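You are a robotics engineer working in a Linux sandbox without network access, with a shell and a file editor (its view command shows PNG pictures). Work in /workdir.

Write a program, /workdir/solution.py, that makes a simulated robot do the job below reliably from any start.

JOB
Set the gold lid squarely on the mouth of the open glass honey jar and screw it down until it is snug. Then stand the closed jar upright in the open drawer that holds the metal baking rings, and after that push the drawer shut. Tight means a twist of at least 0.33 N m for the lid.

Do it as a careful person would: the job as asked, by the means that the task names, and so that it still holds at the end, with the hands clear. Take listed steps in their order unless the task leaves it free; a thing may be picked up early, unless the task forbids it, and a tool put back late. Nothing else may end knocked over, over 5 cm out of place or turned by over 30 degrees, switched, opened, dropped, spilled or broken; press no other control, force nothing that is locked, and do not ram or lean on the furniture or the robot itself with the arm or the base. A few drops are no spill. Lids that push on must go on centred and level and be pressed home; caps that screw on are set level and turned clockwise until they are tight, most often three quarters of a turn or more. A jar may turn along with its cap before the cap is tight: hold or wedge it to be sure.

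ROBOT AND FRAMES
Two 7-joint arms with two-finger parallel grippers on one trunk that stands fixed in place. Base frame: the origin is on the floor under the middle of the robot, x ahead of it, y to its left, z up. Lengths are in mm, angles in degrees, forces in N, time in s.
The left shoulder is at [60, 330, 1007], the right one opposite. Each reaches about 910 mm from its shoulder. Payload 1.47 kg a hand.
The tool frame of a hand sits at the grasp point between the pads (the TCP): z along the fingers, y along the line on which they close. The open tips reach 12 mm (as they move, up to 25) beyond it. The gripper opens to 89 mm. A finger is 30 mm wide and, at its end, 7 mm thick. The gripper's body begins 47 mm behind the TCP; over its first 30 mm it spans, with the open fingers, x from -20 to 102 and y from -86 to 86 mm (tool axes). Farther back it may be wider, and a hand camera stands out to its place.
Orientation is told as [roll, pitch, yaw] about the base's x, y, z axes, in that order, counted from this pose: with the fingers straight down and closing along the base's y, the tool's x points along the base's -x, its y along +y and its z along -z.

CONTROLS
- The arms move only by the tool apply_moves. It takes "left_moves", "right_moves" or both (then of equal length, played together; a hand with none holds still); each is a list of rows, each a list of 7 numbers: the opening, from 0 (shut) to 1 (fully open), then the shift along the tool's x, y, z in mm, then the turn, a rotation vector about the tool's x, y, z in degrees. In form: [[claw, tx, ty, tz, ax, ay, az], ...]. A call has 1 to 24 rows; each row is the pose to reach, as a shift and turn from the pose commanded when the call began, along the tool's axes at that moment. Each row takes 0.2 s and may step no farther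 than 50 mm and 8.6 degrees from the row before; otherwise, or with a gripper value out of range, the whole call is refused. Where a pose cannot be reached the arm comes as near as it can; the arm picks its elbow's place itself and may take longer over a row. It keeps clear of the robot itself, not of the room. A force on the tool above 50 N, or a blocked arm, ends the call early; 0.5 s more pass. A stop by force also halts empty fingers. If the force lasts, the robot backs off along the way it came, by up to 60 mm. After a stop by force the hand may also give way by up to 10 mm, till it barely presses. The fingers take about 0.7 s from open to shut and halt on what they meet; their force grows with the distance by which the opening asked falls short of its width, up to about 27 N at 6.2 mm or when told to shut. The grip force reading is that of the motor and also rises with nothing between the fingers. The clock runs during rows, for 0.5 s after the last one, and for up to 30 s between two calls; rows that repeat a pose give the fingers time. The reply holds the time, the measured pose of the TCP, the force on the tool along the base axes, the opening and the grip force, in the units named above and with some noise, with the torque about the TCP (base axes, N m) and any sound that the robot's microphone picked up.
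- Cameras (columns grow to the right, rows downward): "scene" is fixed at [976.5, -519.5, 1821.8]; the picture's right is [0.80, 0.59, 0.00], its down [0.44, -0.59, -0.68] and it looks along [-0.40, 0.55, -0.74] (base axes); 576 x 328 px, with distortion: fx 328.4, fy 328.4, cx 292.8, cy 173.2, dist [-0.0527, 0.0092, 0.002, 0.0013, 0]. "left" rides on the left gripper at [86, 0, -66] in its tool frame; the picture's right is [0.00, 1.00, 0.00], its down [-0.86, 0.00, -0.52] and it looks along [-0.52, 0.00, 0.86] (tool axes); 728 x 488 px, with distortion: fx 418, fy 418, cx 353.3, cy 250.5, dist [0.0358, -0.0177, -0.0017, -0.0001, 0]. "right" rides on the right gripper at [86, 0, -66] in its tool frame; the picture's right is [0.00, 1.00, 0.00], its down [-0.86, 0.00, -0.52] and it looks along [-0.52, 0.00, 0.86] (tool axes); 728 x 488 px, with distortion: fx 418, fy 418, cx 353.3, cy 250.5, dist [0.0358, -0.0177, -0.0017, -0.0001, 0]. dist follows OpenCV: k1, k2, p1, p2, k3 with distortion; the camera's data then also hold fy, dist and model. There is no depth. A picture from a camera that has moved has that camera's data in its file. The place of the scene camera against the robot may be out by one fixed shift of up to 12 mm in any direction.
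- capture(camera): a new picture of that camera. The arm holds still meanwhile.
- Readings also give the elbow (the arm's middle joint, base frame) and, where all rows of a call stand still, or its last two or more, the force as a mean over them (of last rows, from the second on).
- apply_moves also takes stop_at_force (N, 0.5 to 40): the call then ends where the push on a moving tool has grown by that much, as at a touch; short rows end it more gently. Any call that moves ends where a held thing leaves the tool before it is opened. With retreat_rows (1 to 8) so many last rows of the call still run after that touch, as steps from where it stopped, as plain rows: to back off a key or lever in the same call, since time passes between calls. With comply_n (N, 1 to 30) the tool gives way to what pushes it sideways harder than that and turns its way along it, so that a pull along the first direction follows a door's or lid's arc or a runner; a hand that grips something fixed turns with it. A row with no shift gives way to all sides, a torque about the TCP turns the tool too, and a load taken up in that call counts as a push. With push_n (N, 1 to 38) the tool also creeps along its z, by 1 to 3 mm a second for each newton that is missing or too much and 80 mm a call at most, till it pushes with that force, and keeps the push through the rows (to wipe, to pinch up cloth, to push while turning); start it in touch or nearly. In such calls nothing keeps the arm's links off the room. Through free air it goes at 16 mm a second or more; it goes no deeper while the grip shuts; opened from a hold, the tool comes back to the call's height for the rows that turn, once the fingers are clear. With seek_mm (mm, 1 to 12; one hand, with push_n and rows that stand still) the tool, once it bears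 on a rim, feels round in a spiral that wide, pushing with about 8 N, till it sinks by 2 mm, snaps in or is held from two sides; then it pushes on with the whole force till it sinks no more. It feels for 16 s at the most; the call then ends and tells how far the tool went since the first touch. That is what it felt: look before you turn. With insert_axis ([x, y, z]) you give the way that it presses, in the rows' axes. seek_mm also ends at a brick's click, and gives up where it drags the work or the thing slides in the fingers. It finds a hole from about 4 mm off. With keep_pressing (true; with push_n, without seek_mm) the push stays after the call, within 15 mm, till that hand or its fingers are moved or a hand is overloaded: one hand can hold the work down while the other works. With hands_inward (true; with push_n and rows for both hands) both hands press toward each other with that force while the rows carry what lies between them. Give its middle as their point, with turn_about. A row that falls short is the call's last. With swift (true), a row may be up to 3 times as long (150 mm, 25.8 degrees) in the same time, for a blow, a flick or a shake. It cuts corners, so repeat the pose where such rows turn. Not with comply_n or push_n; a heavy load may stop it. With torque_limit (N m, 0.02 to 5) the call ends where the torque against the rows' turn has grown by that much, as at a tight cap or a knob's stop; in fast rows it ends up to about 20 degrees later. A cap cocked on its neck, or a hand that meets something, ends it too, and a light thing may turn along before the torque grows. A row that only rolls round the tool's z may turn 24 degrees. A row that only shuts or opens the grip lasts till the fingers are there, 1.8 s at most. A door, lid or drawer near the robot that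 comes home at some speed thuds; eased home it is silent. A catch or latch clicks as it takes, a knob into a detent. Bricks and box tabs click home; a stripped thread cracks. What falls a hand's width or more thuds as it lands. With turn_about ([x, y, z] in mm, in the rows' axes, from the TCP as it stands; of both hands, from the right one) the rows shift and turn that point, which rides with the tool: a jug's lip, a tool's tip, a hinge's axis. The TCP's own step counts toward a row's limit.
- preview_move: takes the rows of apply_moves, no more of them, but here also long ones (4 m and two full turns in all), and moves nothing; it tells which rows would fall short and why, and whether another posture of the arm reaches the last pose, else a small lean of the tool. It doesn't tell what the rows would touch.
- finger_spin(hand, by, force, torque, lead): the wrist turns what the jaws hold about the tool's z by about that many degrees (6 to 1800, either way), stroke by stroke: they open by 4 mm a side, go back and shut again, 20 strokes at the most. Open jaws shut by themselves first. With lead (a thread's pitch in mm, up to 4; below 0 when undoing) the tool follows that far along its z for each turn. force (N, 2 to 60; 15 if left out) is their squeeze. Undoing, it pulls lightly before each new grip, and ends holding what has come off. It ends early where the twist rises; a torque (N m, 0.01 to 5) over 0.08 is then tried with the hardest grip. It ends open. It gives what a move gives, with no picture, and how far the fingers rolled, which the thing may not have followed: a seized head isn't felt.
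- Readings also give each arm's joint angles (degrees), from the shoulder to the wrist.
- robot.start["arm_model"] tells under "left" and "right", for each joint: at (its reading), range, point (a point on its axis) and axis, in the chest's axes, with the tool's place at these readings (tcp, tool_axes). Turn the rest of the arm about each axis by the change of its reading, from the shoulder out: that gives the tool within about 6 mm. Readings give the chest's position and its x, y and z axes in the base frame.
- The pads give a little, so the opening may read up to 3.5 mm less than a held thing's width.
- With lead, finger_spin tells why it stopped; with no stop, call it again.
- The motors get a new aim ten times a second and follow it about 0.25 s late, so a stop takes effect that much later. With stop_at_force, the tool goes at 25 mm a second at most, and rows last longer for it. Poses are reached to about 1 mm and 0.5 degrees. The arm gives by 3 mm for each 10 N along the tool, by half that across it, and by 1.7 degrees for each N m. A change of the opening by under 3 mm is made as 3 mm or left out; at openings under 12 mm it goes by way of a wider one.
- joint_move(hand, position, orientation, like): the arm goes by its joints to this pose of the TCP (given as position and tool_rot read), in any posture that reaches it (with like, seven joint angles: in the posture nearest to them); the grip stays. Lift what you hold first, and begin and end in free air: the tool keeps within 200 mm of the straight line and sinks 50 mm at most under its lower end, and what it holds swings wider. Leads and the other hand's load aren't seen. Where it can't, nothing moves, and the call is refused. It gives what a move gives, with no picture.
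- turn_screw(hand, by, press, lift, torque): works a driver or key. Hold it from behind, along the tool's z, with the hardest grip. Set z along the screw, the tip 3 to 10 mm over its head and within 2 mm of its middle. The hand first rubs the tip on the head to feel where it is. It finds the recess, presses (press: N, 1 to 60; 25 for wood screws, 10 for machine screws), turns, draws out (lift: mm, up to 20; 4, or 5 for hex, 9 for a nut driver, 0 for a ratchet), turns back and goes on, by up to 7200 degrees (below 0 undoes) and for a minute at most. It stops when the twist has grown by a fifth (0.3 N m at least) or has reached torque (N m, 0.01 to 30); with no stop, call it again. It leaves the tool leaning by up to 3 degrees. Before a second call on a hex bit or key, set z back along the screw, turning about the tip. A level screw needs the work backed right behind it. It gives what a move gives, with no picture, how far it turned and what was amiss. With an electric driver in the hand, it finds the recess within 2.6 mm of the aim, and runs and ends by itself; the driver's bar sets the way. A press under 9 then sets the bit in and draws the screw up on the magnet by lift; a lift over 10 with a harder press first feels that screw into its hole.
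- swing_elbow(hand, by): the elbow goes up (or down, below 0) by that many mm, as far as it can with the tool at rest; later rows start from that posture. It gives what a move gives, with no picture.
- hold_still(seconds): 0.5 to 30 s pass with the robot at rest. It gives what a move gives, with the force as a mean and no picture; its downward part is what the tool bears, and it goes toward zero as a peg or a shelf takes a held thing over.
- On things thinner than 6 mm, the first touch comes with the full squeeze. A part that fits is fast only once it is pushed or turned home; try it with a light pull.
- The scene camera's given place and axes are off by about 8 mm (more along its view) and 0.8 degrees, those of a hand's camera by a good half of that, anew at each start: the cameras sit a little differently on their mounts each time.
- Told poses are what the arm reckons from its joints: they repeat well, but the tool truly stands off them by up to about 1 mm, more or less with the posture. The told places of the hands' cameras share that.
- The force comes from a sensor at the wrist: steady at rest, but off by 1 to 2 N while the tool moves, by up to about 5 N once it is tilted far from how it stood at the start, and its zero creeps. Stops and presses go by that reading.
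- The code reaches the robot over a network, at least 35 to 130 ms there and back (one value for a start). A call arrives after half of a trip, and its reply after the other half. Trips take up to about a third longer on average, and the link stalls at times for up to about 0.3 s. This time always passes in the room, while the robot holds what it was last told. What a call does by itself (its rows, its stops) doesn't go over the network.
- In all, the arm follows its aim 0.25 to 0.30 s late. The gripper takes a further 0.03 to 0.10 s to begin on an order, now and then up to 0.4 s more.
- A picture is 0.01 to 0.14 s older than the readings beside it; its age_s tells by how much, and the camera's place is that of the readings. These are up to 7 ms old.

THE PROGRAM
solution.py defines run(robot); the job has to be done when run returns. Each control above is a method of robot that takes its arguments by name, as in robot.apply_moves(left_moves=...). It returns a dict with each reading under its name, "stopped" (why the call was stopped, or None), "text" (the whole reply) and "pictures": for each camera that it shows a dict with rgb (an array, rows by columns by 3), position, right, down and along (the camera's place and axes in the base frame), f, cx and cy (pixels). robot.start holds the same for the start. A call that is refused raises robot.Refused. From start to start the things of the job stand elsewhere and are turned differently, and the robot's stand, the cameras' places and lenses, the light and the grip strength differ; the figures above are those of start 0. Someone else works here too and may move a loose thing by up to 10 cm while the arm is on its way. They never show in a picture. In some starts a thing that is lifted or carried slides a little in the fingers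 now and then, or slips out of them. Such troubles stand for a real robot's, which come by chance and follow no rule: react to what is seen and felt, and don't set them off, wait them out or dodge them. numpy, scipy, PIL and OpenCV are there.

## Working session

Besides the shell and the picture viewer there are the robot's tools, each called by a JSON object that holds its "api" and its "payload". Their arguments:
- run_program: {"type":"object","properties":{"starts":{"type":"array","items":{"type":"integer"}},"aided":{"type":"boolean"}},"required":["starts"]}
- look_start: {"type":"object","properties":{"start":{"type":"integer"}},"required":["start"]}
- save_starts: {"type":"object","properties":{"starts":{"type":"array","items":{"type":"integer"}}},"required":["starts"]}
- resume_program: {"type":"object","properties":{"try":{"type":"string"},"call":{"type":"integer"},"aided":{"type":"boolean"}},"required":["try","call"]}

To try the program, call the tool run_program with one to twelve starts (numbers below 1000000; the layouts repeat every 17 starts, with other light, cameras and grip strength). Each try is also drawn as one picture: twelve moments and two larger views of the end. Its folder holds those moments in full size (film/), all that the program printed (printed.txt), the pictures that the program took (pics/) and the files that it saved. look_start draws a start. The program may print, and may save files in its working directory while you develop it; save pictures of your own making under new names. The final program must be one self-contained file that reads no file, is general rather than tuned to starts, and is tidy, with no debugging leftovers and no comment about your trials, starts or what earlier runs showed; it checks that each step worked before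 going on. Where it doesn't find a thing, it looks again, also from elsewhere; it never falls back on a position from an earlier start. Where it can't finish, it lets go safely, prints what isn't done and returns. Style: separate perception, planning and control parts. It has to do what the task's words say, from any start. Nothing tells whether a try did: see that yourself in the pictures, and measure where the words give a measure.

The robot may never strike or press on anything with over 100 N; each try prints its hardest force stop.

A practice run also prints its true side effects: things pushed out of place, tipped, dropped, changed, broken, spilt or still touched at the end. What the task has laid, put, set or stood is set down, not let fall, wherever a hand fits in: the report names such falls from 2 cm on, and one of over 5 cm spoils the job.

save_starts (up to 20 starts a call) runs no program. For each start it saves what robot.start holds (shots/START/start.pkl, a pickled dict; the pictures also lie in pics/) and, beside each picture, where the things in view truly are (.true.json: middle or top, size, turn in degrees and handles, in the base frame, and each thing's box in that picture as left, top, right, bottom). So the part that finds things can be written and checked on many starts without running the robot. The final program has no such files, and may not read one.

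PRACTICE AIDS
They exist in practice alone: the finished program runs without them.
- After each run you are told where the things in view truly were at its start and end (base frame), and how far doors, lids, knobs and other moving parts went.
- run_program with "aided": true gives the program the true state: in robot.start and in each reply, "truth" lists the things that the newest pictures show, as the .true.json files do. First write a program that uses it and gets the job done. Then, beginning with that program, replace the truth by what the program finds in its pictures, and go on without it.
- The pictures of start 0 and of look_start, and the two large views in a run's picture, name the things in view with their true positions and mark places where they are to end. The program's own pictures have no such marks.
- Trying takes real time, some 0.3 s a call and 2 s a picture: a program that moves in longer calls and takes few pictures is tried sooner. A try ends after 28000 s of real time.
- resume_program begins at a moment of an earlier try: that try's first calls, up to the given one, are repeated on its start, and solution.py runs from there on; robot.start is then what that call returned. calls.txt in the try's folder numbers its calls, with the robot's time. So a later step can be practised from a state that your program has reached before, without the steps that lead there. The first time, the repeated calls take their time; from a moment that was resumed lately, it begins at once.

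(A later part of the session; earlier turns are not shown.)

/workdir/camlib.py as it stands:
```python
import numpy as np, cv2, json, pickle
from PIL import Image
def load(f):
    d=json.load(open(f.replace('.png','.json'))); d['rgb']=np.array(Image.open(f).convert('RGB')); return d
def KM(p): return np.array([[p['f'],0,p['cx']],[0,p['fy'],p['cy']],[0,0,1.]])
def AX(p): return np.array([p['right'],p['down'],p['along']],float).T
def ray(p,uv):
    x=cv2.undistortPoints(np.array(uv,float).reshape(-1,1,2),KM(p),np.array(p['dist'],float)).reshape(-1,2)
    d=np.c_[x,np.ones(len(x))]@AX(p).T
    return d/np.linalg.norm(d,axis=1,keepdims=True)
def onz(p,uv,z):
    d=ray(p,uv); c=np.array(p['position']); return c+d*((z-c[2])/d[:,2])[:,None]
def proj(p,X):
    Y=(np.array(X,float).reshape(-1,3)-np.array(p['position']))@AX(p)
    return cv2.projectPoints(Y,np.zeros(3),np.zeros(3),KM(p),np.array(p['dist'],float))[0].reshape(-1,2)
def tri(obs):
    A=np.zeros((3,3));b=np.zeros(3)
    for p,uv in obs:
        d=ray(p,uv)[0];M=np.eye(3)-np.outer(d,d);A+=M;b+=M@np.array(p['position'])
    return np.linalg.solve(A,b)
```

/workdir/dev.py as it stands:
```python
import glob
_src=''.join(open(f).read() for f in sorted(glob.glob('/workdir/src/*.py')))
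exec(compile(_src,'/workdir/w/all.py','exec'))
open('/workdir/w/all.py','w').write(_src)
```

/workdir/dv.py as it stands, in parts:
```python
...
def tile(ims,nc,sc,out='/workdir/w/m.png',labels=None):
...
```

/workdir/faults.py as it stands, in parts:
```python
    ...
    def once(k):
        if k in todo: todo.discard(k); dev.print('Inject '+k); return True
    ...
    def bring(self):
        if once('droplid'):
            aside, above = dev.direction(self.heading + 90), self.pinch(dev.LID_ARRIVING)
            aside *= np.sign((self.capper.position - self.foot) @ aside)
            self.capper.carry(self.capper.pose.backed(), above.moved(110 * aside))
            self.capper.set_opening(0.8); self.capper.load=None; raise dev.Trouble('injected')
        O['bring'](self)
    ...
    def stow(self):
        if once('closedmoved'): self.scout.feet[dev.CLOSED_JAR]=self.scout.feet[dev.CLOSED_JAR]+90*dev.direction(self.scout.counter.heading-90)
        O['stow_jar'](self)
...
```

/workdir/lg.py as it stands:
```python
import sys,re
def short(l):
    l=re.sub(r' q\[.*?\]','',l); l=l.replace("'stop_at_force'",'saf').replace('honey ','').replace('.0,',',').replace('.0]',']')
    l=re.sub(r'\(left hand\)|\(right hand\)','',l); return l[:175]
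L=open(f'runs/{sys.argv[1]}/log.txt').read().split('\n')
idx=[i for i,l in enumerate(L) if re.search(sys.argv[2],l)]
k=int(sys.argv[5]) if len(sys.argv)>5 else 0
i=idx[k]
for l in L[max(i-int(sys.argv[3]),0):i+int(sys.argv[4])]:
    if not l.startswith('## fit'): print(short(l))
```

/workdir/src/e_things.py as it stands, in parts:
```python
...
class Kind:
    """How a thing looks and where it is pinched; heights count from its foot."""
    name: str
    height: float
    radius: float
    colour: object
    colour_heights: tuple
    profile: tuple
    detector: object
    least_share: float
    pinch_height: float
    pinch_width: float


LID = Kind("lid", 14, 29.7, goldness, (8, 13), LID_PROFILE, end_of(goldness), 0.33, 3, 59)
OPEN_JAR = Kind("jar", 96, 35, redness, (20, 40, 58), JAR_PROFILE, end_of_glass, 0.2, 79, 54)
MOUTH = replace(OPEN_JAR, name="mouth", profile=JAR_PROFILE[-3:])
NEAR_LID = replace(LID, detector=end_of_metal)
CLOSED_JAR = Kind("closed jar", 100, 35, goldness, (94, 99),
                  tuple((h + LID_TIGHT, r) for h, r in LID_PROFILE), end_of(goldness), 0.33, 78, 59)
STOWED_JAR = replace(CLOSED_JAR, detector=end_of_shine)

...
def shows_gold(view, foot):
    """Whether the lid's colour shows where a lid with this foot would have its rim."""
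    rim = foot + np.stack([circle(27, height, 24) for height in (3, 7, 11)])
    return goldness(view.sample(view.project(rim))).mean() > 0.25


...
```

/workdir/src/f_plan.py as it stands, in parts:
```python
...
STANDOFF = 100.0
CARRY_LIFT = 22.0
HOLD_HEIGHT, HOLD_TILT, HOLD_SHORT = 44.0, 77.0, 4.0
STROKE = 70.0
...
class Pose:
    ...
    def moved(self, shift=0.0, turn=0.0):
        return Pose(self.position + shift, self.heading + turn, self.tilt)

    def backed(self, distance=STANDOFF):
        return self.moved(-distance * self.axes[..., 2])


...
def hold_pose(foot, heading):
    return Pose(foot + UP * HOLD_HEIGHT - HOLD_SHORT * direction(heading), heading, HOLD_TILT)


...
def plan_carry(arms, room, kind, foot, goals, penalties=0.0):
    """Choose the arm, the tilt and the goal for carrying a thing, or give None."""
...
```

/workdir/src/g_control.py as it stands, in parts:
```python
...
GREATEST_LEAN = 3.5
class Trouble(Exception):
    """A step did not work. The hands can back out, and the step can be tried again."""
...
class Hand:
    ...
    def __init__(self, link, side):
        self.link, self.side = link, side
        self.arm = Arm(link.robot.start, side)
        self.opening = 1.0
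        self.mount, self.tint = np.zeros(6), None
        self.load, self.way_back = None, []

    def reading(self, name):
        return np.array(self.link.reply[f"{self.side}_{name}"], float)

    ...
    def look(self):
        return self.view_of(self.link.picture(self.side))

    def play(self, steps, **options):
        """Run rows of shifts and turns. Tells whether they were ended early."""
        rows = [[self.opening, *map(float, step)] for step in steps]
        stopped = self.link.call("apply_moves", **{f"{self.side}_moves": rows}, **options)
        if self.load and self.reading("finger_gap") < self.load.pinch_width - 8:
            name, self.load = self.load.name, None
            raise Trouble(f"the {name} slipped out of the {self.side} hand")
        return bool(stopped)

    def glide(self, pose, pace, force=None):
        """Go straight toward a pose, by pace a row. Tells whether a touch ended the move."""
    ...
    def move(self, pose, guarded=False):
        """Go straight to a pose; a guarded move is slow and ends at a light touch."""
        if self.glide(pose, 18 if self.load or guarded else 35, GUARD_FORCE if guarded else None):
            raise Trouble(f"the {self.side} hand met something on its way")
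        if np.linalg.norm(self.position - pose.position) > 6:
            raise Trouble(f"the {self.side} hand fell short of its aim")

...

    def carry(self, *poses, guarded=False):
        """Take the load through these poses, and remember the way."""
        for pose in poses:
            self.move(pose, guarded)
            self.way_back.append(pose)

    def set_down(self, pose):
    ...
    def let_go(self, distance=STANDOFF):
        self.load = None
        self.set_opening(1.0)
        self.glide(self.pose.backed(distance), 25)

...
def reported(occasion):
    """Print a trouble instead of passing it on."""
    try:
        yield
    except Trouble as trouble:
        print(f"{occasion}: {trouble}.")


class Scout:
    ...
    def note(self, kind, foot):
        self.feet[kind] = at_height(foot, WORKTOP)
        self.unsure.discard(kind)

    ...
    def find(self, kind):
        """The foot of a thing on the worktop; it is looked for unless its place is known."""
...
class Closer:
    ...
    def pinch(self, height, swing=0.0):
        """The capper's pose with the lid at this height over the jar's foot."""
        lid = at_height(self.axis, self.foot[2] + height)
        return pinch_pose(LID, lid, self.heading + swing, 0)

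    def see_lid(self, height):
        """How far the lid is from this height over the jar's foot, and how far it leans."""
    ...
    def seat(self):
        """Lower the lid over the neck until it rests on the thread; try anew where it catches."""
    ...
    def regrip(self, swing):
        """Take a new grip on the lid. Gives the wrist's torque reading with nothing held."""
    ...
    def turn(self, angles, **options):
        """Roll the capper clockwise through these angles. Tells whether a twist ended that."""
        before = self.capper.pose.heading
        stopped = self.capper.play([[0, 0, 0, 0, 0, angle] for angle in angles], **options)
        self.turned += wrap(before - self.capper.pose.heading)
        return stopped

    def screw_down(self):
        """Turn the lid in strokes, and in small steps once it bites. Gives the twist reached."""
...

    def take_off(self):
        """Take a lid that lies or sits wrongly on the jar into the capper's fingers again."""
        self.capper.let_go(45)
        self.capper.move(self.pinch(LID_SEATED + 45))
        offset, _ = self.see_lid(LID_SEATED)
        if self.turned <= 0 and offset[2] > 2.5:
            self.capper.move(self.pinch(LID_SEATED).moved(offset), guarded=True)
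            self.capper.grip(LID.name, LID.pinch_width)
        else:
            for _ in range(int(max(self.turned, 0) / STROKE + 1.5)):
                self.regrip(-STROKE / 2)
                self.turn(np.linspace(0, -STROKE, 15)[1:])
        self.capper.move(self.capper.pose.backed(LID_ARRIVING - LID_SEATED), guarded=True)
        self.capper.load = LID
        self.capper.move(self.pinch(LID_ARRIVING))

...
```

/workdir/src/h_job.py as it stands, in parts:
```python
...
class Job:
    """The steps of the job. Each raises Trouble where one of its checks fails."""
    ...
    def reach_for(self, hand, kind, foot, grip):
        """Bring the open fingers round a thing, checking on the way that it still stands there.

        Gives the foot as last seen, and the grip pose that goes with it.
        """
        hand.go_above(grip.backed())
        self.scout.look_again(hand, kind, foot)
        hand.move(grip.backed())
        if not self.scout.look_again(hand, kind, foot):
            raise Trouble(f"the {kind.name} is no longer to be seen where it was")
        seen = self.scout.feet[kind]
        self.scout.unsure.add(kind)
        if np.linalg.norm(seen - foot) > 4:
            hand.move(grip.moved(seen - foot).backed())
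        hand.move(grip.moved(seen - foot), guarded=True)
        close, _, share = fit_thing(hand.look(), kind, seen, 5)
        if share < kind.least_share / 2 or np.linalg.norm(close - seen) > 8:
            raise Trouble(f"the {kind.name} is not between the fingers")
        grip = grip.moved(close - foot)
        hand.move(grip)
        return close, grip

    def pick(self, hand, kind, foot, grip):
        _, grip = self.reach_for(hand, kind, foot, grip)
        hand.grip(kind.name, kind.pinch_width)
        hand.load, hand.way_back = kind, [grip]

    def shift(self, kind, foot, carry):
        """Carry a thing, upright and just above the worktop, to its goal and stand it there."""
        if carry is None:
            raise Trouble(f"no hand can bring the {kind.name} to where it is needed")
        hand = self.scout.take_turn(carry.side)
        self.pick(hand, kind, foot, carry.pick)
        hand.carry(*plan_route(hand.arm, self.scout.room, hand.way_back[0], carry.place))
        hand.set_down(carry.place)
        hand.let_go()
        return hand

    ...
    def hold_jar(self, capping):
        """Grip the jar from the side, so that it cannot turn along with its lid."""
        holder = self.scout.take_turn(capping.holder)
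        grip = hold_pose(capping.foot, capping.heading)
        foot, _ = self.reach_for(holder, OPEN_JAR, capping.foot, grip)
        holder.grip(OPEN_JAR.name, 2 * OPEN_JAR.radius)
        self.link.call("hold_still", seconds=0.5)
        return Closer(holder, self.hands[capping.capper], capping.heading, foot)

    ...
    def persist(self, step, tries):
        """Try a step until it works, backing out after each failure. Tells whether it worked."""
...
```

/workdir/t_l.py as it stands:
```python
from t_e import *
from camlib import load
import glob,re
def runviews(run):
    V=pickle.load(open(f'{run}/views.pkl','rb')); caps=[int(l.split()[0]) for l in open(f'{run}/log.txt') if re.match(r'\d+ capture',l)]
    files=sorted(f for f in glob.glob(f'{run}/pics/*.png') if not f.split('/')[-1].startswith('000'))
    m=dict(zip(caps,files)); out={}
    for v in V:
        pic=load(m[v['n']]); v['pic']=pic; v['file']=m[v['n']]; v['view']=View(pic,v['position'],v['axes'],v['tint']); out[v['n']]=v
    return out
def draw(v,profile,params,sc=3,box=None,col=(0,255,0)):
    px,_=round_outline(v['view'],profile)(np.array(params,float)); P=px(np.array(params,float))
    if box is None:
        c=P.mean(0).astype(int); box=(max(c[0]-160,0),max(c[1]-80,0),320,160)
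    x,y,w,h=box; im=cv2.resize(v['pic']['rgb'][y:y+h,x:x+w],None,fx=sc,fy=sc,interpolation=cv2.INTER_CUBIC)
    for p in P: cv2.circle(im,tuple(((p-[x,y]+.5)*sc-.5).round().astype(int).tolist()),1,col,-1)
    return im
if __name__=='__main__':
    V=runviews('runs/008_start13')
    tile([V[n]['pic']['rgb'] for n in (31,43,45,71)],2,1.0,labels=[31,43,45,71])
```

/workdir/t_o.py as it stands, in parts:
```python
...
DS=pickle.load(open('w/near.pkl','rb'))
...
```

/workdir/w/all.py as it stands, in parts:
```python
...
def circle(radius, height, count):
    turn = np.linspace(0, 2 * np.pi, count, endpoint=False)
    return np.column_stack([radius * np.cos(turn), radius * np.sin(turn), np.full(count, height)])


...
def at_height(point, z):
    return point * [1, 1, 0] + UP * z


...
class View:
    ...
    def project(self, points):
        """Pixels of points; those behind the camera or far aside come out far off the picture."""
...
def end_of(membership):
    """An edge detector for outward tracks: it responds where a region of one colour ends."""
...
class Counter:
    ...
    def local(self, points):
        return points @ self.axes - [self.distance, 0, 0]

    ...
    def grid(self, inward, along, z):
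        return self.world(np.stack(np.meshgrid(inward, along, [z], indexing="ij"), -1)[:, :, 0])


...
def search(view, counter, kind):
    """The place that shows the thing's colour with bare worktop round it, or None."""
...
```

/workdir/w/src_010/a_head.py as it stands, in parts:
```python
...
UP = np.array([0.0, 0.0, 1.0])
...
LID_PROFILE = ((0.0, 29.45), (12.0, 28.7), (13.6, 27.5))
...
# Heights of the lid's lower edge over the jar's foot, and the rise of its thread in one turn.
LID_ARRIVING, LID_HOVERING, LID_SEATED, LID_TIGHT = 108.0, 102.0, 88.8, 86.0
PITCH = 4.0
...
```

```bash
cd /workdir; python3 lg.py 011_start37 "Inject" 1 14;  echo; python3 lg.py 011_start37 "not to be seen over" 9 8; echo; python3 lg.py 011_start37 "not to be seen over" 7 1 1; echo; python3 lg.py 011_start36 "Inject tight" 0 34
```

```text
## see 102.0 [-0.1 -0.1  0.3] lean 0.5 0.53
## Inject askew
50 t85.3 apply l p[426.1, 426.8, 1031.5] r[-0.2, -0.3, -115.5] F[0.2, 0, -0.1] T-0.01 g59.3  
51 t86.3 apply l p[426, 426.8, 1031.5] r[-0.2, -0.3, -115.5] F[0.2, 0, -0.2] T-0.01 g71.2  
## Trouble with the lid: injected.
52 capture right [('jar', [424, 423, 958], 0, -139.0), ('lid', [425, 426, 1009], 13, -71.0)]
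53 t87.3 apply l p[426, 426.8, 1031.5] r[-0.2, -0.3, -115.5] F[0.2, -0.1, -0.1] T-0.01 g88.9  
54 t88.5 apply l p[425.7, 426.5, 1076.5] r[0.2, -0.1, -115.5] F[0, 0.3, -0.3] T0.0 g88.9  
55 t89.5 apply l p[424.3, 423.2, 1067.9] r[0.2, -0.1, -116] F[-0.3, 0, 0] T0.01 g88.9  
56 capture right [('jar', [424, 423, 958], 0, -139.0), ('lid', [425, 426, 1009], 13, -71.0)]
## see 88.8 [0.6 1.4 3.5] lean 12.3 0.73
57 t92.2 apply l p[424.3, 424.4, 1025.9] r[-0.3, -0.4, -116] F[-0.1, -0.1, 0.2] T0.01 g88.9 {saf: 7.0} 
58 t93.9 apply l p[424.3, 424.3, 1026] r[-0.2, -0.4, -116] F[-0.1, -0.1, 0] T0.0 g59.3  
59 t95.4 apply l p[424.4, 424.3, 1044.9] r[-0.2, -0.4, -116] F[-0.1, -0.1, 0] T-0.01 g59.3 {saf: 7.0} 
60 t96.3 apply l p[424.4, 423, 1042.9] r[0.1, 0.5, -115.5] F[0, 0.2, -0.3] T0.0 g59.3  

92 capture left [('jar', [424, 423, 958], 0, -139.0), ('lid', [608, 354, 917], 0, -132.0)]
93 t157.8 apply l p[608.4, 354.3, 933.3] r[0, 0.1, -177.4] F[0.1, -0.1, 0] T0.0 g88.9  
94 t159.5 apply l p[608.7, 354.4, 933.3] r[0.1, 0.2, -177.8] F[-0.3, -0.1, 3.1] T0.02 g58.8  
95 t161.5 apply l p[608.2, 353.9, 1032.7] r[0, 0.2, -177.8] F[0.1, 0.1, -0.1] T0.0 g58.8  
96 t165.2 apply l p[523.5, 375, 1042.2] r[0.1, 0, -116.1] F[0, 0, 0.2] T0.0 g58.8  
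97 t170.4 apply l p[423.9, 422.1, 1042.8] r[0.1, 0, -115.6] F[0.1, -0.3, 0.1] T0.0 g58.8 {saf: 7.0} 
98 capture right [('jar', [424, 423, 958], 0, -139.0), ('lid', [424, 422, 1026], 0, -70.0)]
## see 102.0 [0.2, 0.2, 0.31, 0.31]
## Trouble with the lid: the lid is not to be seen over the jar.
## Trouble: the jar is not closed yet.
99 t171.7 apply l p[423.8, 423.2, 1041.6] r[0.1, 0, -115.6] F[0, -0.2, 0] T0.0 g58.8 {saf: 7.0} 
100 t176.8 apply l p[524, 374.4, 1041.5] r[-0.3, 0, -116.3] F[0.3, 0.1, 0.1] T0.0 g58.8 {saf: 7.0} 
101 t181.1 apply l p[607.8, 354.8, 1032.6] r[-0.3, 0.1, -177.6] F[0.1, -0.1, 0.1] T0.0 g58.8 {saf: 7.0} 
102 t185.6 apply l p[608, 354.1, 938.6] r[0.2, 0.1, -177.6] F[0.4, 0.1, 0] T0.0 g58.8 {saf: 7.0} 
103 t187.8 apply l p[608.3, 354, 933.5] r[0.2, 0.1, -177.6] F[0.2, 0, 0.7] T-0.01 g58.8 {saf: 3.5} ["stopped in row 8 : the force on the tool changed by as much as was asked; 
104 t189.0 apply l p[608.3, 354, 933.4] r[0.2, 0.1, -177.6] F[0.1, 0, 0.1] T0.0 g88.9  

130 t231.2 apply l p[607.8, 354.2, 933.1] r[0, 0.1, -177.4] F[0.3, -0.4, -0.1] T0.0 g88.9  
131 t232.9 apply l p[607.7, 354.1, 933.1] r[0, 0.1, -177.5] F[0.2, -0.3, -0.2] T0.0 g58.8  
132 t234.9 apply l p[607.4, 354.6, 1033.1] r[0, 0, -177.5] F[0.3, -0.3, 0] T-0.01 g58.8  
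133 t237.9 apply l p[523.5, 374.9, 1041.4] r[-0.2, -0.3, -115.9] F[0.3, 0, -0.2] T0.0 g58.8  
134 t243.0 apply l p[424.7, 422.4, 1041.7] r[0, 0.4, -115.9] F[0.3, -0.2, -0.1] T0.0 g58.8 {saf: 7.0} 
135 capture right [('jar', [424, 423, 958], 0, -139.0), ('lid', [425, 423, 1025], 0, -70.0)]
## see 102.0 [0.17, 0.12, 0.3, 0.31]
## Trouble with the lid: the lid is not to be seen over the jar.

## Inject tightcheck
## Trouble with the lid: injected.
110 capture right [('jar', [617, 225, 958], 0, 50.0), ('lid', [617, 225, 1003], 0, -8.0)]
111 t176.8 apply l p[615.8, 225.3, 1063.9] r[0.3, 0.1, -151.9] F[-0.5, 0.2, 0] T0.01 g88.3  
112 t177.9 apply l p[615.4, 224.5, 1108.2] r[-0.1, 0.4, -151.9] F[-0.6, 0.6, -0.2] T0.0 g88.3  
113 t179.3 apply l p[617.1, 224.9, 1066.1] r[-0.1, -0.1, -135.2] F[-0.6, 0.5, 0] T0.0 g88.3  
114 capture right [('jar', [617, 225, 958], 0, 50.0), ('lid', [617, 225, 1003], 0, -8.0)]
## see 88.8 [-0.5 -0.5 -2.3] lean 0.5 0.71
115 t180.9 apply l p[617, 225, 1066.1] r[-0.1, -0.1, -135.2] F[-0.7, 0.5, 0.2] T0.0 g71.5  
116 t182.9 apply l p[616.4, 225.5, 1017.7] r[0, 0, -170] F[-0.3, 0.2, 0.2] T0.01 g71.5  
117 t184.7 apply l p[616.6, 225.2, 1018.1] r[0.1, 0, -170] F[-0.4, 0.1, 0.8] T0.01 g59.3  
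118 t188.1 apply l p[616.4, 225.6, 1018.8] r[0.1, 0, -100] F[-0.1, 0.2, 2.9] T-0.04 g59.3  
## turn 191 -0.04
119 t189.0 apply l p[616.2, 225.6, 1017.6] r[0.1, 0, -100] F[-0.2, 0.2, 0.4] T0.0 g71.3  
120 t192.2 apply l p[616.8, 225.4, 1019.2] r[0, 0, -170] F[-0.4, 0.4, 0.1] T0.0 g71.3  
121 t193.9 apply l p[616.8, 225.3, 1019.4] r[0, 0, -170] F[-0.4, 0.5, 0.2] T0.0 g58.8  
122 t197.3 apply l p[616.4, 225.5, 1019.9] r[0.2, 0, -100] F[0, 0.3, 1.5] T-0.02 g58.8  
## turn 121 -0.02
123 t198.3 apply l p[616.7, 225.3, 1018.7] r[-0.3, 0.1, -100] F[-0.4, 0.2, 0.2] T0.0 g71.5  
124 t201.5 apply l p[617, 225.8, 1019.9] r[0.2, 0.1, -170.1] F[-0.4, 0.2, 0.4] T0.02 g71.5  
125 t203.2 apply l p[617, 225.4, 1019.9] r[0.3, 0.1, -170.1] F[-0.5, 0, 0.4] T0.0 g59.3  
126 t206.7 apply l p[616.6, 225.9, 1020.4] r[0.3, 0, -100.3] F[-0.8, 0.1, 2.3] T-0.03 g59.3  
## turn 51 -0.03
127 t207.7 apply l p[616.4, 225.5, 1019.5] r[0.3, 0, -100.3] F[-0.4, 0.2, 0.2] T0.0 g71.3  
128 t210.8 apply l p[617.1, 225.5, 1020.9] r[0, -0.2, -170.4] F[-0.5, 0.4, 0.1] T0.0 g71.3  
129 t212.4 apply l p[617.1, 225.4, 1021.1] r[0.1, -0.2, -170] F[-0.5, 0.6, 0.3] T0.03 g59.5  
130 t215.8 apply l p[616.9, 225.5, 1021.8] r[0.1, -0.1, -99.9] F[-1.7, 1.3, 3.2] T-0.01 g59.5  
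## turn -19 -0.01
131 t216.8 apply l p[617.4, 224.8, 1020.3] r[-0.1, -0.2, -100.2] F[-0.6, 0.4, 0.1] T0.01 g71.5  
132 t219.9 apply l p[615.7, 225.5, 1021.3] r[-0.1, -0.1, -170] F[-0.7, 0.5, 0.5] T0.01 g71.5  
133 t221.7 apply l p[615.7, 225.6, 1021.3] r[0, -0.1, -170] F[-0.5, 0.1, 0.4] T0.0 g58.8  
134 t225.1 apply l p[616.2, 225.1, 1021.4] r[0.2, -0.2, -100.1] F[-0.5, -1, -0.1] T0.0 g58.8  
## turn -89 0.00
135 t226.6 apply l p[615.9, 225.3, 1040.4] r[-0.3, -0.1, -100.1] F[-0.3, 0.3, -0.4] T-0.01 g58.8 {saf: 7.0} 
```

```bash
cd /workdir; cat > t_x.py <<'E'
from t_l import *
V=runviews('runs/011_start37'); W=runviews('runs/011_start32')
tile([V[n]['pic']['rgb'] for n in (98,56)]+[W[n]['pic']['rgb'] for n in (111,120)],2,0.9,labels=[98,56,111,120])
E
python3 t_x.py; python3 lg.py 011_start36 "closed jar slipped" 4 1;  python3 lg.py 011_start36 "lid slipped" 4 1; python3 lg.py 010_start21 "slipped" 3 1;  python3 lg.py 010_start25 "slipped" 3 1
```

```text
204 t348.0 apply l p[614.1, 224.2, 1012.1] r[0, 24.9, 169.5] F[0, 0.4, 0.2] T-0.01 g88.8  
205 t349.8 apply l p[614.1, 224.2, 1012.2] r[-0.1, 24.9, 169.4] F[0.2, 0.2, 0.4] T0.0 g58.8  
206 t351.7 apply l p[613.4, 223.7, 1038.2] r[-0.2, 25, 169.3] F[0.1, 0.7, 0.6] T-0.02 g0.0  ['stopped in row 3 : the held thing left the tool; the commanded pose is now the me
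## Trouble: the closed jar slipped out of the left hand.
46 t71.9 apply l p[536.9, 423.8, 933.6] r[0, -0.1, -168.7] F[-0.4, -0.1, -0.2] T0.01 g88.8  
47 t73.7 apply l p[537.3, 424.6, 933.7] r[0, -0.1, -168.7] F[-0.5, 0, 0] T0.0 g59.3  
48 t75.1 apply l p[537.1, 424.2, 1004.4] r[-0.2, -0.1, -168.7] F[-1, 0.6, -0.5] T0.02 g0.0  ['stopped in row 5 : the held thing left the tool; the commanded pose is now the me
## Trouble with the lid: the lid slipped out of the left hand.
17 t30.1 apply l p[734.5, 238.3, 1013.3] r[0, 25.1, 172.4] F[0, -0.2, -0.2] T0.01 g88.8  
18 t31.9 apply l p[734.6, 238.4, 1014.9] r[0.1, 24.9, 172.4] F[1, -0.1, 2.1] T0.0 g53.2  
19 t33.1 apply l p[734.4, 238.5, 1035.1] r[0.1, 25, 172.4] F[0.8, -0.4, -0.6] T0.02 g44.4  
## Trouble: the jar slipped out of the left hand.
101 t174.9 apply l p[653.1, 199.3, 1012.4] r[0, 24.8, 167.7] F[-0.2, 0.2, -0.3] T0.0 g88.8  
102 t176.6 apply l p[653.1, 199.3, 1012.4] r[0, 24.8, 167.7] F[-0.2, 0.3, -0.3] T-0.01 g59.1  
103 t178.8 apply l p[653.4, 201.1, 1038.2] r[-0.1, 25.2, 167.8] F[-0.1, 0.5, 0.9] T-0.02 g0.0  ['stopped in row 3 : the held thing left the tool; the commanded pose is now the
## Trouble: the closed jar slipped out of the left hand.
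```

View /workdir/w/m.png

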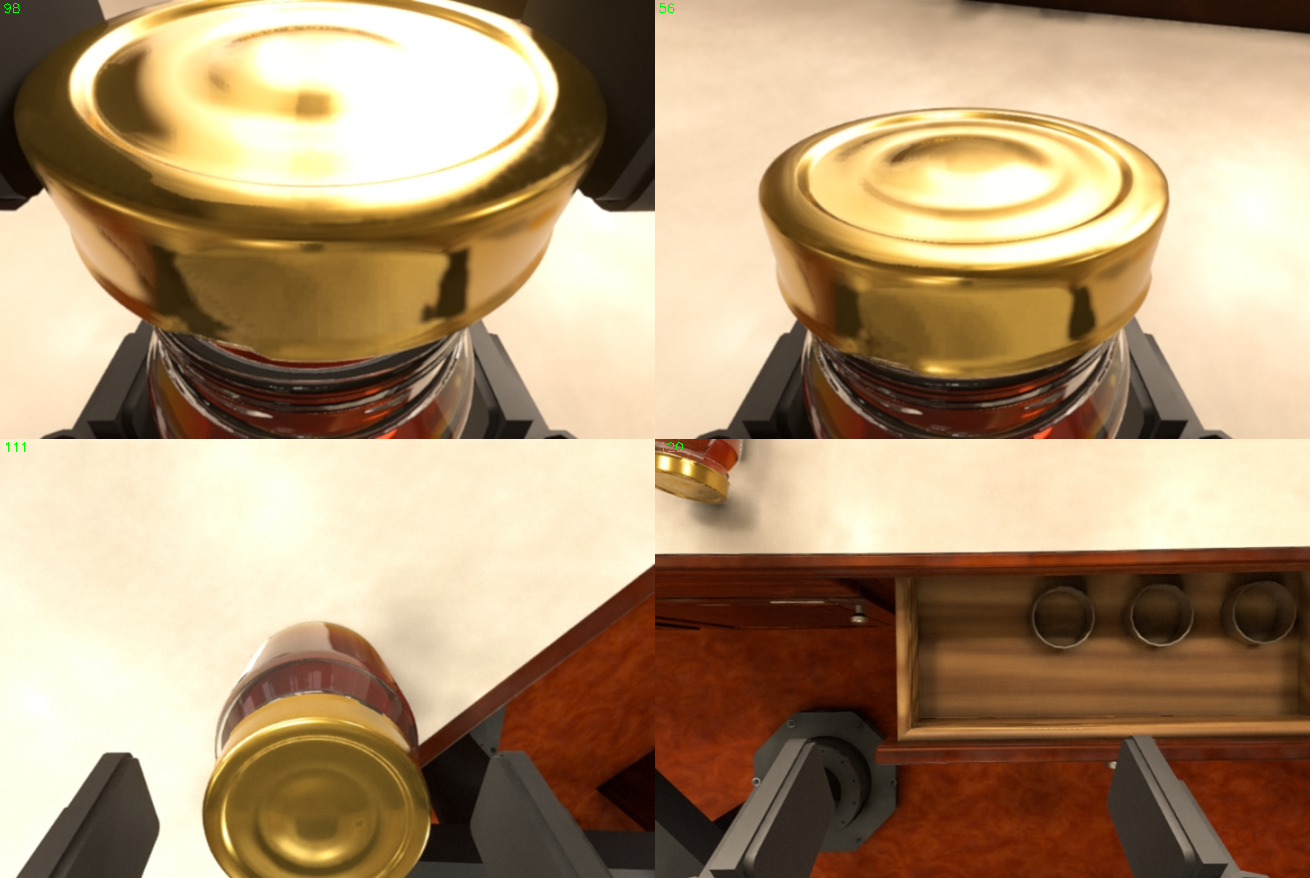

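```bash
cd /workdir; python3 - <<'E'
import glob,re,numpy as np
W=[]
for run in sorted(glob.glob('runs/01*_start*')):
    L=[l for l in open(run+'/log.txt') if re.match(r'\d+ t',l) and 'apply' in l]
    P=[(float(re.search(r'p\[.*?, .*?, (.*?)\]',l)[1]),float(re.search(r'F\[.*?, .*?, (.*?)\]',l)[1]),float(re.search(r' g([\d.]+)',l)[1])) for l in L]
    w=[]
    for a,b,c,d in zip(P,P[1:],P[2:],P[3:]):
        if a[2]>85 and 50<b[2]<62 and 15<c[0]-b[0]<30 and c[2]>50 and 1000<b[0]<1020: w.append((round(a[1]-c[1],1),round(a[1]-d[1],1)))
    print(run[5:],w)
E
python3 - <<'E'
import sys; sys.path.insert(0,'/workdir')
from t_o import *
seen={}
for v in DS:
    if v['lid'] is not None:
        seen[v['run']]=[int(v['view'].project(at_height(v['jar'],910+h)+circle(27.5,13.6,40))[:,1].min()) for h in (100,104,108)]
print(sorted(seen.values()))
E
```

```text
010_start18 [(4.4, 4.6), (5.0, 4.8)]
010_start21 [(5.2, 5.3), (5.0, 4.7)]
010_start23 [(4.6, 4.5), (4.8, 5.0)]
010_start25 [(4.4, 4.4)]
010_start27 [(3.8, 4.5), (4.5, 4.2)]
010_start29 [(4.7, 4.3), (4.9, 4.8)]
010_start31 [(4.8, 4.8)]
010_start32 [(4.4, 4.6)]
010_start33 [(4.6, 4.3), (4.5, 4.6)]
011_start32 [(4.7, 4.3), (4.9, 0.8)]
011_start34 [(4.5, 4.5)]
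011_start36 [(4.5, 4.4), (4.9, 4.3), (4.5, 4.7)]
011_start37 [(4.4, 4.5), (5.1, 4.8)]
011_start39 [(4.6, 4.2), (4.2, 4.6)]
011_start41 [(4.6, 4.6), (4.8, 4.8), (4.6, 4.8)]
[[55, 29, 0], [58, 32, 5], [62, 38, 11], [64, 39, 12], [64, 40, 14], [65, 39, 11], [67, 41, 13], [71, 47, 20], [74, 49, 21], [75, 50, 22], [78, 53, 25], [78, 57, 34], [88, 65, 41], [89, 65, 38], [92, 70, 45], [98, 75, 50], [101, 79, 56], [109, 89, 68]]
```

```bash
cd /workdir; cp -r src w/src_011; python3 - <<'E'
def sub(f,a,b):
    f='src/'+f; s=open(f).read(); assert s.count(a)==1,(f,a,s.count(a)); open(f,'w').write(s.replace(a,b))
sub('a_head.py','108.0, 102.0, 88.8, 86.0','104.0, 100.0, 88.8, 86.0')
sub('e_things.py','NEAR_LID = replace(LID, detector=end_of_metal)','NEAR_LID = replace(LID, detector=end_of_metal, least_share=0.25)')
sub('e_things.py','''    pinch_width: float
''','''    pinch_width: float
    weight: float
''')
sub('e_things.py','0.33, 3, 59)','0.33, 3, 59, 0.1)')
sub('e_things.py','0.2, 79, 54)','0.2, 79, 54, 4.5)')
sub('e_things.py','''CLOSED_JAR = Kind("closed jar", 100, 35, goldness, (94, 99),
                  tuple((h + LID_TIGHT, r) for h, r in LID_PROFILE), end_of(goldness), 0.33, 78, 59)
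''','''CLOSED_JAR = replace(LID, name="closed jar", height=100, radius=35, colour_heights=(94, 99),
                     profile=tuple((h + LID_TIGHT, r) for h, r in LID_PROFILE), pinch_height=77,
                     weight=4.6)
''')
sub('f_plan.py','CARRY_LIFT = 22.0','CARRY_LIFT = 13.0')
G='g_control.py'
sub(G,'''        self.load, self.way_back = None, []
''','''        self.load, self.way_back, self.unladen = None, [], 0.0
''')
sub(G,'''            name, self.load = self.load.name, None
            raise Trouble(f"the {name} slipped out of the {self.side} hand")
        return bool(stopped)
''','''            self.lose_load()
        return bool(stopped)

    def lose_load(self):
        name, self.load = self.load.name, None
        raise Trouble(f"the {name} slipped from the {self.side} hand")
''')
sub(G,'''    def carry(self, *poses, guarded=False):
        """Take the load through these poses, and remember the way."""
        for pose in poses:
            self.move(pose, guarded)
            self.way_back.append(pose)
''','''    def take(self, kind, pose):
        """Pinch a thing in this pose; from now on it is the hand's load."""
        self.move(pose)
        self.unladen = self.reading("contact_force")[2]
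        self.grip(kind.name, kind.pinch_width)
        self.load, self.way_back = kind, [pose]

    def check_weight(self):
        borne = self.unladen - self.reading("contact_force")[2]
        if borne < self.load.weight - 2.3:
            self.lose_load()

    def carry(self, *poses, guarded=False):
        """Take the load through these poses, and remember the way."""
        for pose in poses:
            self.move(pose, guarded)
            self.way_back.append(pose)

    def carry_low(self, lifted, *poses):
        """Carry the load just over the worktop, and stop at once if it comes to rest on that."""
        self.carry(lifted)
        self.check_weight()
        for pose in poses:
            for _ in range(3):
                stopped = self.glide(pose, 18, 3)
                self.check_weight()
                if not stopped:
                    break
            else:
                raise Trouble(f"the {self.load.name} met something on its way")
            self.way_back.append(pose)
''')
s=open('src/'+G).read()
s=s[:s.index('    def take_off(self):')]+'''    def unscrew(self):
        for stroke in range(int(self.turned / STROKE + 1.5)):
            self.regrip(-STROKE / 2)
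            if self.turn(np.linspace(0, -STROKE, 15)[1:], torque_limit=0.3 if stroke else 1.0):
                break

    def set_on(self):
        self.bring()
        self.seat()

    def mend(self):
        """Take the lid off and seat it anew, unless it sits squarely at the start of its thread."""
        self.capper.let_go(45)
        self.capper.move(self.pinch(LID_SEATED + 45))
        offset, lean = self.see_lid(LID_SEATED)
        if self.turned > STROKE:
            self.unscrew()
        elif lean > GREATEST_LEAN or offset[2] > 1.8:
            self.capper.move(self.pinch(LID_SEATED).moved(offset), guarded=True)
            self.capper.grip(LID.name, LID.pinch_width)
        else:
            return
        self.capper.move(self.capper.pose.backed(LID_ARRIVING - LID_SEATED), guarded=True)
        self.capper.load = LID
        self.capper.move(self.pinch(LID_ARRIVING))
        self.seat()

    def close(self):
        """Close the jar, mending matters where the lid ends up wrongly on it. Gives the twist."""
        for prepare in (self.set_on, self.mend, self.mend, self.mend):
            with reported("Trouble with the lid"):
                prepare()
                return self.screw_down()
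            if self.capper.load or not shows_gold(self.holder.look(), self.foot + LID_SEATED * UP):
                break
        raise Trouble("the jar is not closed yet")
'''
open('src/'+G,'w').write(s)
H='h_job.py'
sub(H,'''        grip = grip.moved(close - foot)
        hand.move(grip)
        return close, grip

    def pick(self, hand, kind, foot, grip):
        _, grip = self.reach_for(hand, kind, foot, grip)
        hand.grip(kind.name, kind.pinch_width)
        hand.load, hand.way_back = kind, [grip]
''','''        return close, grip.moved(close - foot)

    def pick(self, hand, kind, foot, grip):
        _, grip = self.reach_for(hand, kind, foot, grip)
        hand.take(kind, grip)
''')
sub(H,'hand.carry(*plan_route','hand.carry_low(*plan_route')
sub(H,'''        grip = hold_pose(capping.foot, capping.heading)
        foot, _ = self.reach_for(holder, OPEN_JAR, capping.foot, grip)
''','''        planned = hold_pose(capping.foot, capping.heading)
        foot, grip = self.reach_for(holder, OPEN_JAR, capping.foot, planned)
        holder.move(grip)
''')
E
python3 -c "import dev"; awk 'length>100{print FILENAME":"FNR": "$0}' src/*.py
cat >> faults.py <<'E'
    def cycles(job,kind,n):
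        sc=job.scout
        for k in range(n):
            def one():
                foot=sc.find(kind); loc=sc.counter.local(foot); room=sc.room
                goals=sc.counter.grid([110,150],loc[1]+np.array([-1,1])*130,dev.WORKTOP).reshape(-1,3)
                if kind is dev.OPEN_JAR:
                    lid=sc.find(dev.LID); goals=goals[np.linalg.norm(goals-lid,axis=1)>110]
                    goals=goals[[min(np.linalg.norm(np.linspace(foot,g,20)-lid,axis=1))>75 for g in goals]]
                if len(goals)==0: return
                c=dev.plan_carry(sc.arms,room,kind,foot,goals)
                job.shift(kind,foot,c); sc.note(kind,c.goal)
            job.persist(one,1)
    def stow2(self):
        if once('cycles'): cycles(self,dev.CLOSED_JAR,6)
        stow(self)
    dev.Job.stow_jar=stow2
E
echo '{"34":["seatcheck","cycles"],"32":["cycles"],"36":["cycles"],"25":["cycles"],"21":["cycles"],"27":["cycles"],"9":["cycles"],"1":["cycles"],"37":["askew"]}' > faults.json
```

```text
(no output)
```

{"api": "run_program", "payload": {"starts": [1,9,21,25,27,32,34,36,37], "aided": true}}

```text
start 1: the program ran to its end; ended at 448 s after 236 calls; force stops 0; side effects: none; picture: runs/012_start1/film.png
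truly, at the start (base frame, mm): honey jar middle [560.0, -130.0, 958.0], turned -86.0 degrees; u tin drawer top [585.0, -505.0, 739.0], turned -90.0 degrees; mould drawer middle [519.0, -505.0, 766.0], slid to 200.0 (shut 0.0, open 380.0)
truly, at the end (base frame, mm): honey jar middle [646.0, -338.0, 787.0], turned -106.0 degrees; mould drawer middle [719.0, -505.0, 766.0], slid to -0.0 (shut 0.0, open 380.0)
truly, parts that move: mould drawer slides from 0 (shut) to 380 (open) mm: 200 at the start, -0 to 200 on the way, -0 at the end; spoon drawer slides from 0 (shut) to 380 (open) mm: 0 at the start, 0 to 0 on the way, 0 at the end; baking cupboard door turns from 0 (shut) to 100 (open) degrees: 0 at the start, 0 to 0 on the way, 0 at the end
The lid is on, with a twist of 0.44 N m.
Inject cycles
Trouble: the closed jar slipped from the right hand.
Trouble: the closed jar slipped from the right hand.
The jar stands in the drawer.
The drawer is shut. [236 calls, 1685 s]

start 9: the program ran to its end; ended at 548 s after 303 calls; force stops 0; side effects: none; picture: runs/012_start9/film.png
truly, at the start (base frame, mm): honey jar middle [727.0, 38.0, 958.0], turned -137.0 degrees; u tin drawer top [842.0, -84.0, 739.0], turned -45.0 degrees; mould drawer middle [795.0, -131.0, 766.0], slid to 200.0 (shut 0.0, open 380.0); lid middle [608.0, 283.0, 917.0], turned -135.0 degrees
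truly, at the end (base frame, mm): honey jar middle [744.0, 83.0, 787.0], turned -95.0 degrees; mould drawer middle [937.0, 11.0, 766.0], slid to -0.0 (shut 0.0, open 380.0)
truly, parts that move: mould drawer slides from 0 (shut) to 380 (open) mm: 200 at the start, -0 to 200 on the way, -0 at the end; spoon drawer slides from 0 (shut) to 380 (open) mm: 0 at the start, 0 to 0 on the way, 0 at the end
Trouble with the lid: the lid is not to be seen over the jar.
Trouble: the jar is not closed yet.
While putting back: the lid did not come to stand where it should.
Trouble with the lid: the lid does not go over the jar's neck.
Trouble: the jar is not closed yet.
The lid is on, with a twist of 0.48 N m.
Inject cycles
Trouble: the closed jar slipped from the left hand.
Trouble: the closed jar slipped from the left hand.
Trouble: the closed jar slipped from the left hand.
The jar stands in the drawer.
The drawer is shut. [303 calls, 2085 s]

start 21: the program ran to its end; ended at 530 s after 295 calls; force stops 0; side effects: none; picture: runs/012_start21/film.png
truly, at the start (base frame, mm): honey jar middle [737.0, 238.0, 958.0], turned 102.0 degrees; u tin drawer top [842.0, -84.0, 739.0], turned -45.0 degrees; mould drawer middle [795.0, -131.0, 766.0], slid to 200.0 (shut 0.0, open 380.0)
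truly, at the end (base frame, mm): honey jar middle [757.0, 85.0, 787.0], turned 95.0 degrees; mould drawer middle [937.0, 11.0, 766.0], slid to -0.0 (shut 0.0, open 380.0); night light middle [635.0, 770.0, 980.0], turned -45.0 degrees; plug-in charger middle [725.0, 712.0, 980.0], turned -45.0 degrees; potted lemon tree middle [682.0, 851.0, 1281.0], turned -135.0 degrees
truly, parts that move: mould drawer slides from 0 (shut) to 380 (open) mm: 200 at the start, 0 to 200 on the way, -0 at the end; spoon drawer slides from 0 (shut) to 380 (open) mm: 0 at the start, 0 to 0 on the way, 0 at the end; baking cupboard door turns from 0 (shut) to 100 (open) degrees: 0 at the start, 0 to 0 on the way, 0 at the end
Trouble: the jar slipped from the left hand.
Trouble: the lid cannot be taken up beside the jar.
The lid is on, with a twist of 0.44 N m.
Inject cycles
Trouble: the closed jar slipped from the left hand.
The jar stands in the drawer.
The drawer is shut. [295 calls, 2058 s]

start 25: the program ran to its end; ended at 456 s after 263 calls; force stops 0; side effects: none; picture: runs/012_start25/film.png
truly, at the start (base frame, mm): honey jar middle [655.0, 200.0, 958.0], turned 30.0 degrees; u tin drawer top [771.0, -14.0, 739.0], turned -45.0 degrees; mould drawer middle [725.0, -60.0, 766.0], slid to 200.0 (shut 0.0, open 380.0); lid middle [537.0, 354.0, 917.0], turned -135.0 degrees
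truly, at the end (base frame, mm): honey jar middle [698.0, 153.0, 787.0], turned 35.0 degrees; mould drawer middle [866.0, 81.0, 766.0], slid to -0.0 (shut 0.0, open 380.0); night light middle [565.0, 841.0, 980.0], turned -45.0 degrees; plug-in charger middle [655.0, 782.0, 980.0], turned -45.0 degrees; spoon drawer middle [431.0, 516.0, 766.0], slid to 0.0 (shut 0.0, open 380.0)
truly, parts that move: mould drawer slides from 0 (shut) to 380 (open) mm: 200 at the start, 0 to 200 on the way, -0 at the end; spoon drawer slides from 0 (shut) to 380 (open) mm: 0 at the start, 0 to 0 on the way, 0 at the end; baking cupboard door turns from 0 (shut) to 100 (open) degrees: 0 at the start, 0 to 0 on the way, 0 at the end
The lid is on, with a twist of 0.46 N m.
Inject cycles
Trouble: the closed jar is no longer to be seen where it was.
Trouble: the closed jar is no longer to be seen where it was.
Trouble: the closed jar is no longer to be seen where it was.
The jar stands in the drawer.
The drawer is shut. [263 calls, 1577 s]

start 27: the program ran to its end; ended at 445 s after 241 calls; force stops 0; side effects: none; picture: runs/012_start27/film.png
truly, at the start (base frame, mm): honey jar middle [801.0, 114.0, 958.0], turned -107.0 degrees; u tin drawer top [771.0, -14.0, 739.0], turned -45.0 degrees; mould drawer middle [725.0, -60.0, 766.0], slid to 200.0 (shut 0.0, open 380.0); lid middle [537.0, 354.0, 917.0], turned -135.0 degrees
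truly, at the end (base frame, mm): honey jar middle [688.0, 153.0, 787.0], turned -95.0 degrees; mould drawer middle [866.0, 81.0, 766.0], slid to -0.0 (shut 0.0, open 380.0); spoon drawer middle [431.0, 516.0, 766.0], slid to 0.0 (shut 0.0, open 380.0)
truly, parts that move: mould drawer slides from 0 (shut) to 380 (open) mm: 200 at the start, -0 to 200 on the way, -0 at the end; spoon drawer slides from 0 (shut) to 380 (open) mm: 0 at the start, 0 to 0 on the way, 0 at the end; baking cupboard door turns from 0 (shut) to 100 (open) degrees: 0 at the start, 0 to 0 on the way, 0 at the end
Trouble with the lid: the lid slipped from the left hand.
Trouble: the jar is not closed yet.
The lid is on, with a twist of 0.47 N m.
Inject cycles
Trouble: the closed jar slipped from the left hand.
Trouble: the closed jar slipped from the left hand.
The jar stands in the drawer.
The drawer is shut. [241 calls, 1698 s]

start 32: the program ran to its end; ended at 468 s after 256 calls; force stops 0; side effects: none; picture: runs/012_start32/film.png
truly, at the start (base frame, mm): honey jar middle [718.0, 100.0, 958.0], turned -155.0 degrees; u tin drawer top [842.0, -84.0, 739.0], turned -45.0 degrees; mould drawer middle [795.0, -131.0, 766.0], slid to 200.0 (shut 0.0, open 380.0)
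truly, at the end (base frame, mm): honey jar middle [757.0, 79.0, 787.0], turned -148.0 degrees; mould drawer middle [937.0, 11.0, 766.0], slid to -0.0 (shut 0.0, open 380.0)
truly, parts that move: mould drawer slides from 0 (shut) to 380 (open) mm: 200 at the start, -0 to 200 on the way, -0 at the end; spoon drawer slides from 0 (shut) to 380 (open) mm: 0 at the start, 0 to 0 on the way, 0 at the end; baking cupboard door turns from 0 (shut) to 100 (open) degrees: 0 at the start, 0 to 0 on the way, 0 at the end
The lid is on, with a twist of 0.50 N m.
Inject cycles
Trouble: the closed jar slipped from the left hand.
Trouble: the closed jar slipped from the left hand.
Trouble: the closed jar slipped from the left hand.
Trouble: the closed jar slipped from the left hand.
The jar stands in the drawer.
The drawer is shut. [256 calls, 1792 s]

start 34: the program ran to its end; ended at 399 s after 213 calls; force stops 0; side effects: none; picture: runs/012_start34/film.png
truly, at the start (base frame, mm): honey jar middle [646.0, 409.0, 958.0], turned 127.0 degrees; u tin drawer top [842.0, -84.0, 739.0], turned -45.0 degrees; mould drawer middle [795.0, -131.0, 766.0], slid to 200.0 (shut 0.0, open 380.0)
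truly, at the end (base frame, mm): honey jar middle [752.0, 93.0, 787.0], turned 109.0 degrees; mould drawer middle [937.0, 10.0, 766.0], slid to -0.0 (shut 0.0, open 380.0); night light middle [635.0, 770.0, 980.0], turned -45.0 degrees; plug-in charger middle [726.0, 711.0, 980.0], turned -45.0 degrees; potted lemon tree middle [682.0, 851.0, 1281.0], turned -135.0 degrees
truly, parts that move: mould drawer slides from 0 (shut) to 380 (open) mm: 200 at the start, 0 to 200 on the way, -0 at the end; spoon drawer slides from 0 (shut) to 380 (open) mm: 0 at the start, 0 to 0 on the way, 0 at the end; baking cupboard door turns from 0 (shut) to 100 (open) degrees: 0 at the start, 0 to 0 on the way, 0 at the end
Inject seatcheck
Trouble with the lid: injected.
The lid is on, with a twist of 0.45 N m.
Inject cycles
The jar stands in the drawer.
The drawer is shut. [213 calls, 1563 s]

start 36: the program ran to its end; ended at 392 s after 214 calls; force stops 0; side effects: none; picture: runs/012_start36/film.png
truly, at the start (base frame, mm): honey jar middle [509.0, 298.0, 958.0], turned 57.0 degrees; u tin drawer top [771.0, 57.0, 739.0], turned -45.0 degrees; mould drawer middle [725.0, 10.0, 766.0], slid to 200.0 (shut 0.0, open 380.0); lid middle [537.0, 424.0, 917.0], turned -135.0 degrees
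truly, at the end (base frame, mm): honey jar middle [688.0, 228.0, 787.0], turned 48.0 degrees; mould drawer middle [866.0, 152.0, 766.0], slid to -0.0 (shut 0.0, open 380.0); spoon drawer middle [431.0, 587.0, 766.0], slid to 0.0 (shut 0.0, open 380.0)
truly, parts that move: mould drawer slides from 0 (shut) to 380 (open) mm: 200 at the start, 0 to 200 on the way, -0 at the end; spoon drawer slides from 0 (shut) to 380 (open) mm: 0 at the start, 0 to 0 on the way, 0 at the end; baking cupboard door turns from 0 (shut) to 100 (open) degrees: 0 at the start, 0 to 0 on the way, 0 at the end
The lid is on, with a twist of 0.47 N m.
Inject cycles
The jar stands in the drawer.
The drawer is shut. [214 calls, 1520 s]

start 37: the program ran to its end; ended at 330 s after 169 calls; force stops 0; side effects: none; picture: runs/012_start37/film.png
truly, at the start (base frame, mm): honey jar middle [587.0, 241.0, 958.0], turned -162.0 degrees; u tin drawer top [842.0, -14.0, 739.0], turned -45.0 degrees; mould drawer middle [795.0, -60.0, 766.0], slid to 200.0 (shut 0.0, open 380.0); lid middle [608.0, 354.0, 917.0], turned -135.0 degrees
truly, at the end (base frame, mm): honey jar middle [766.0, 150.0, 787.0], turned -153.0 degrees; mould drawer middle [937.0, 81.0, 766.0], slid to -0.0 (shut 0.0, open 380.0); spoon drawer middle [502.0, 516.0, 766.0], slid to 0.0 (shut 0.0, open 380.0)
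truly, parts that move: mould drawer slides from 0 (shut) to 380 (open) mm: 200 at the start, 0 to 200 on the way, -0 at the end; spoon drawer slides from 0 (shut) to 380 (open) mm: 0 at the start, 0 to 0 on the way, 0 at the end; baking cupboard door turns from 0 (shut) to 100 (open) degrees: 0 at the start, 0 to 0 on the way, 0 at the end
Inject askew
Trouble with the lid: injected.
Trouble with the lid: the lid has shifted in the fingers.
Trouble: the jar is not closed yet.
The lid is on, with a twist of 0.48 N m.
The jar stands in the drawer.
The drawer is shut. [169 calls, 1201 s]
```

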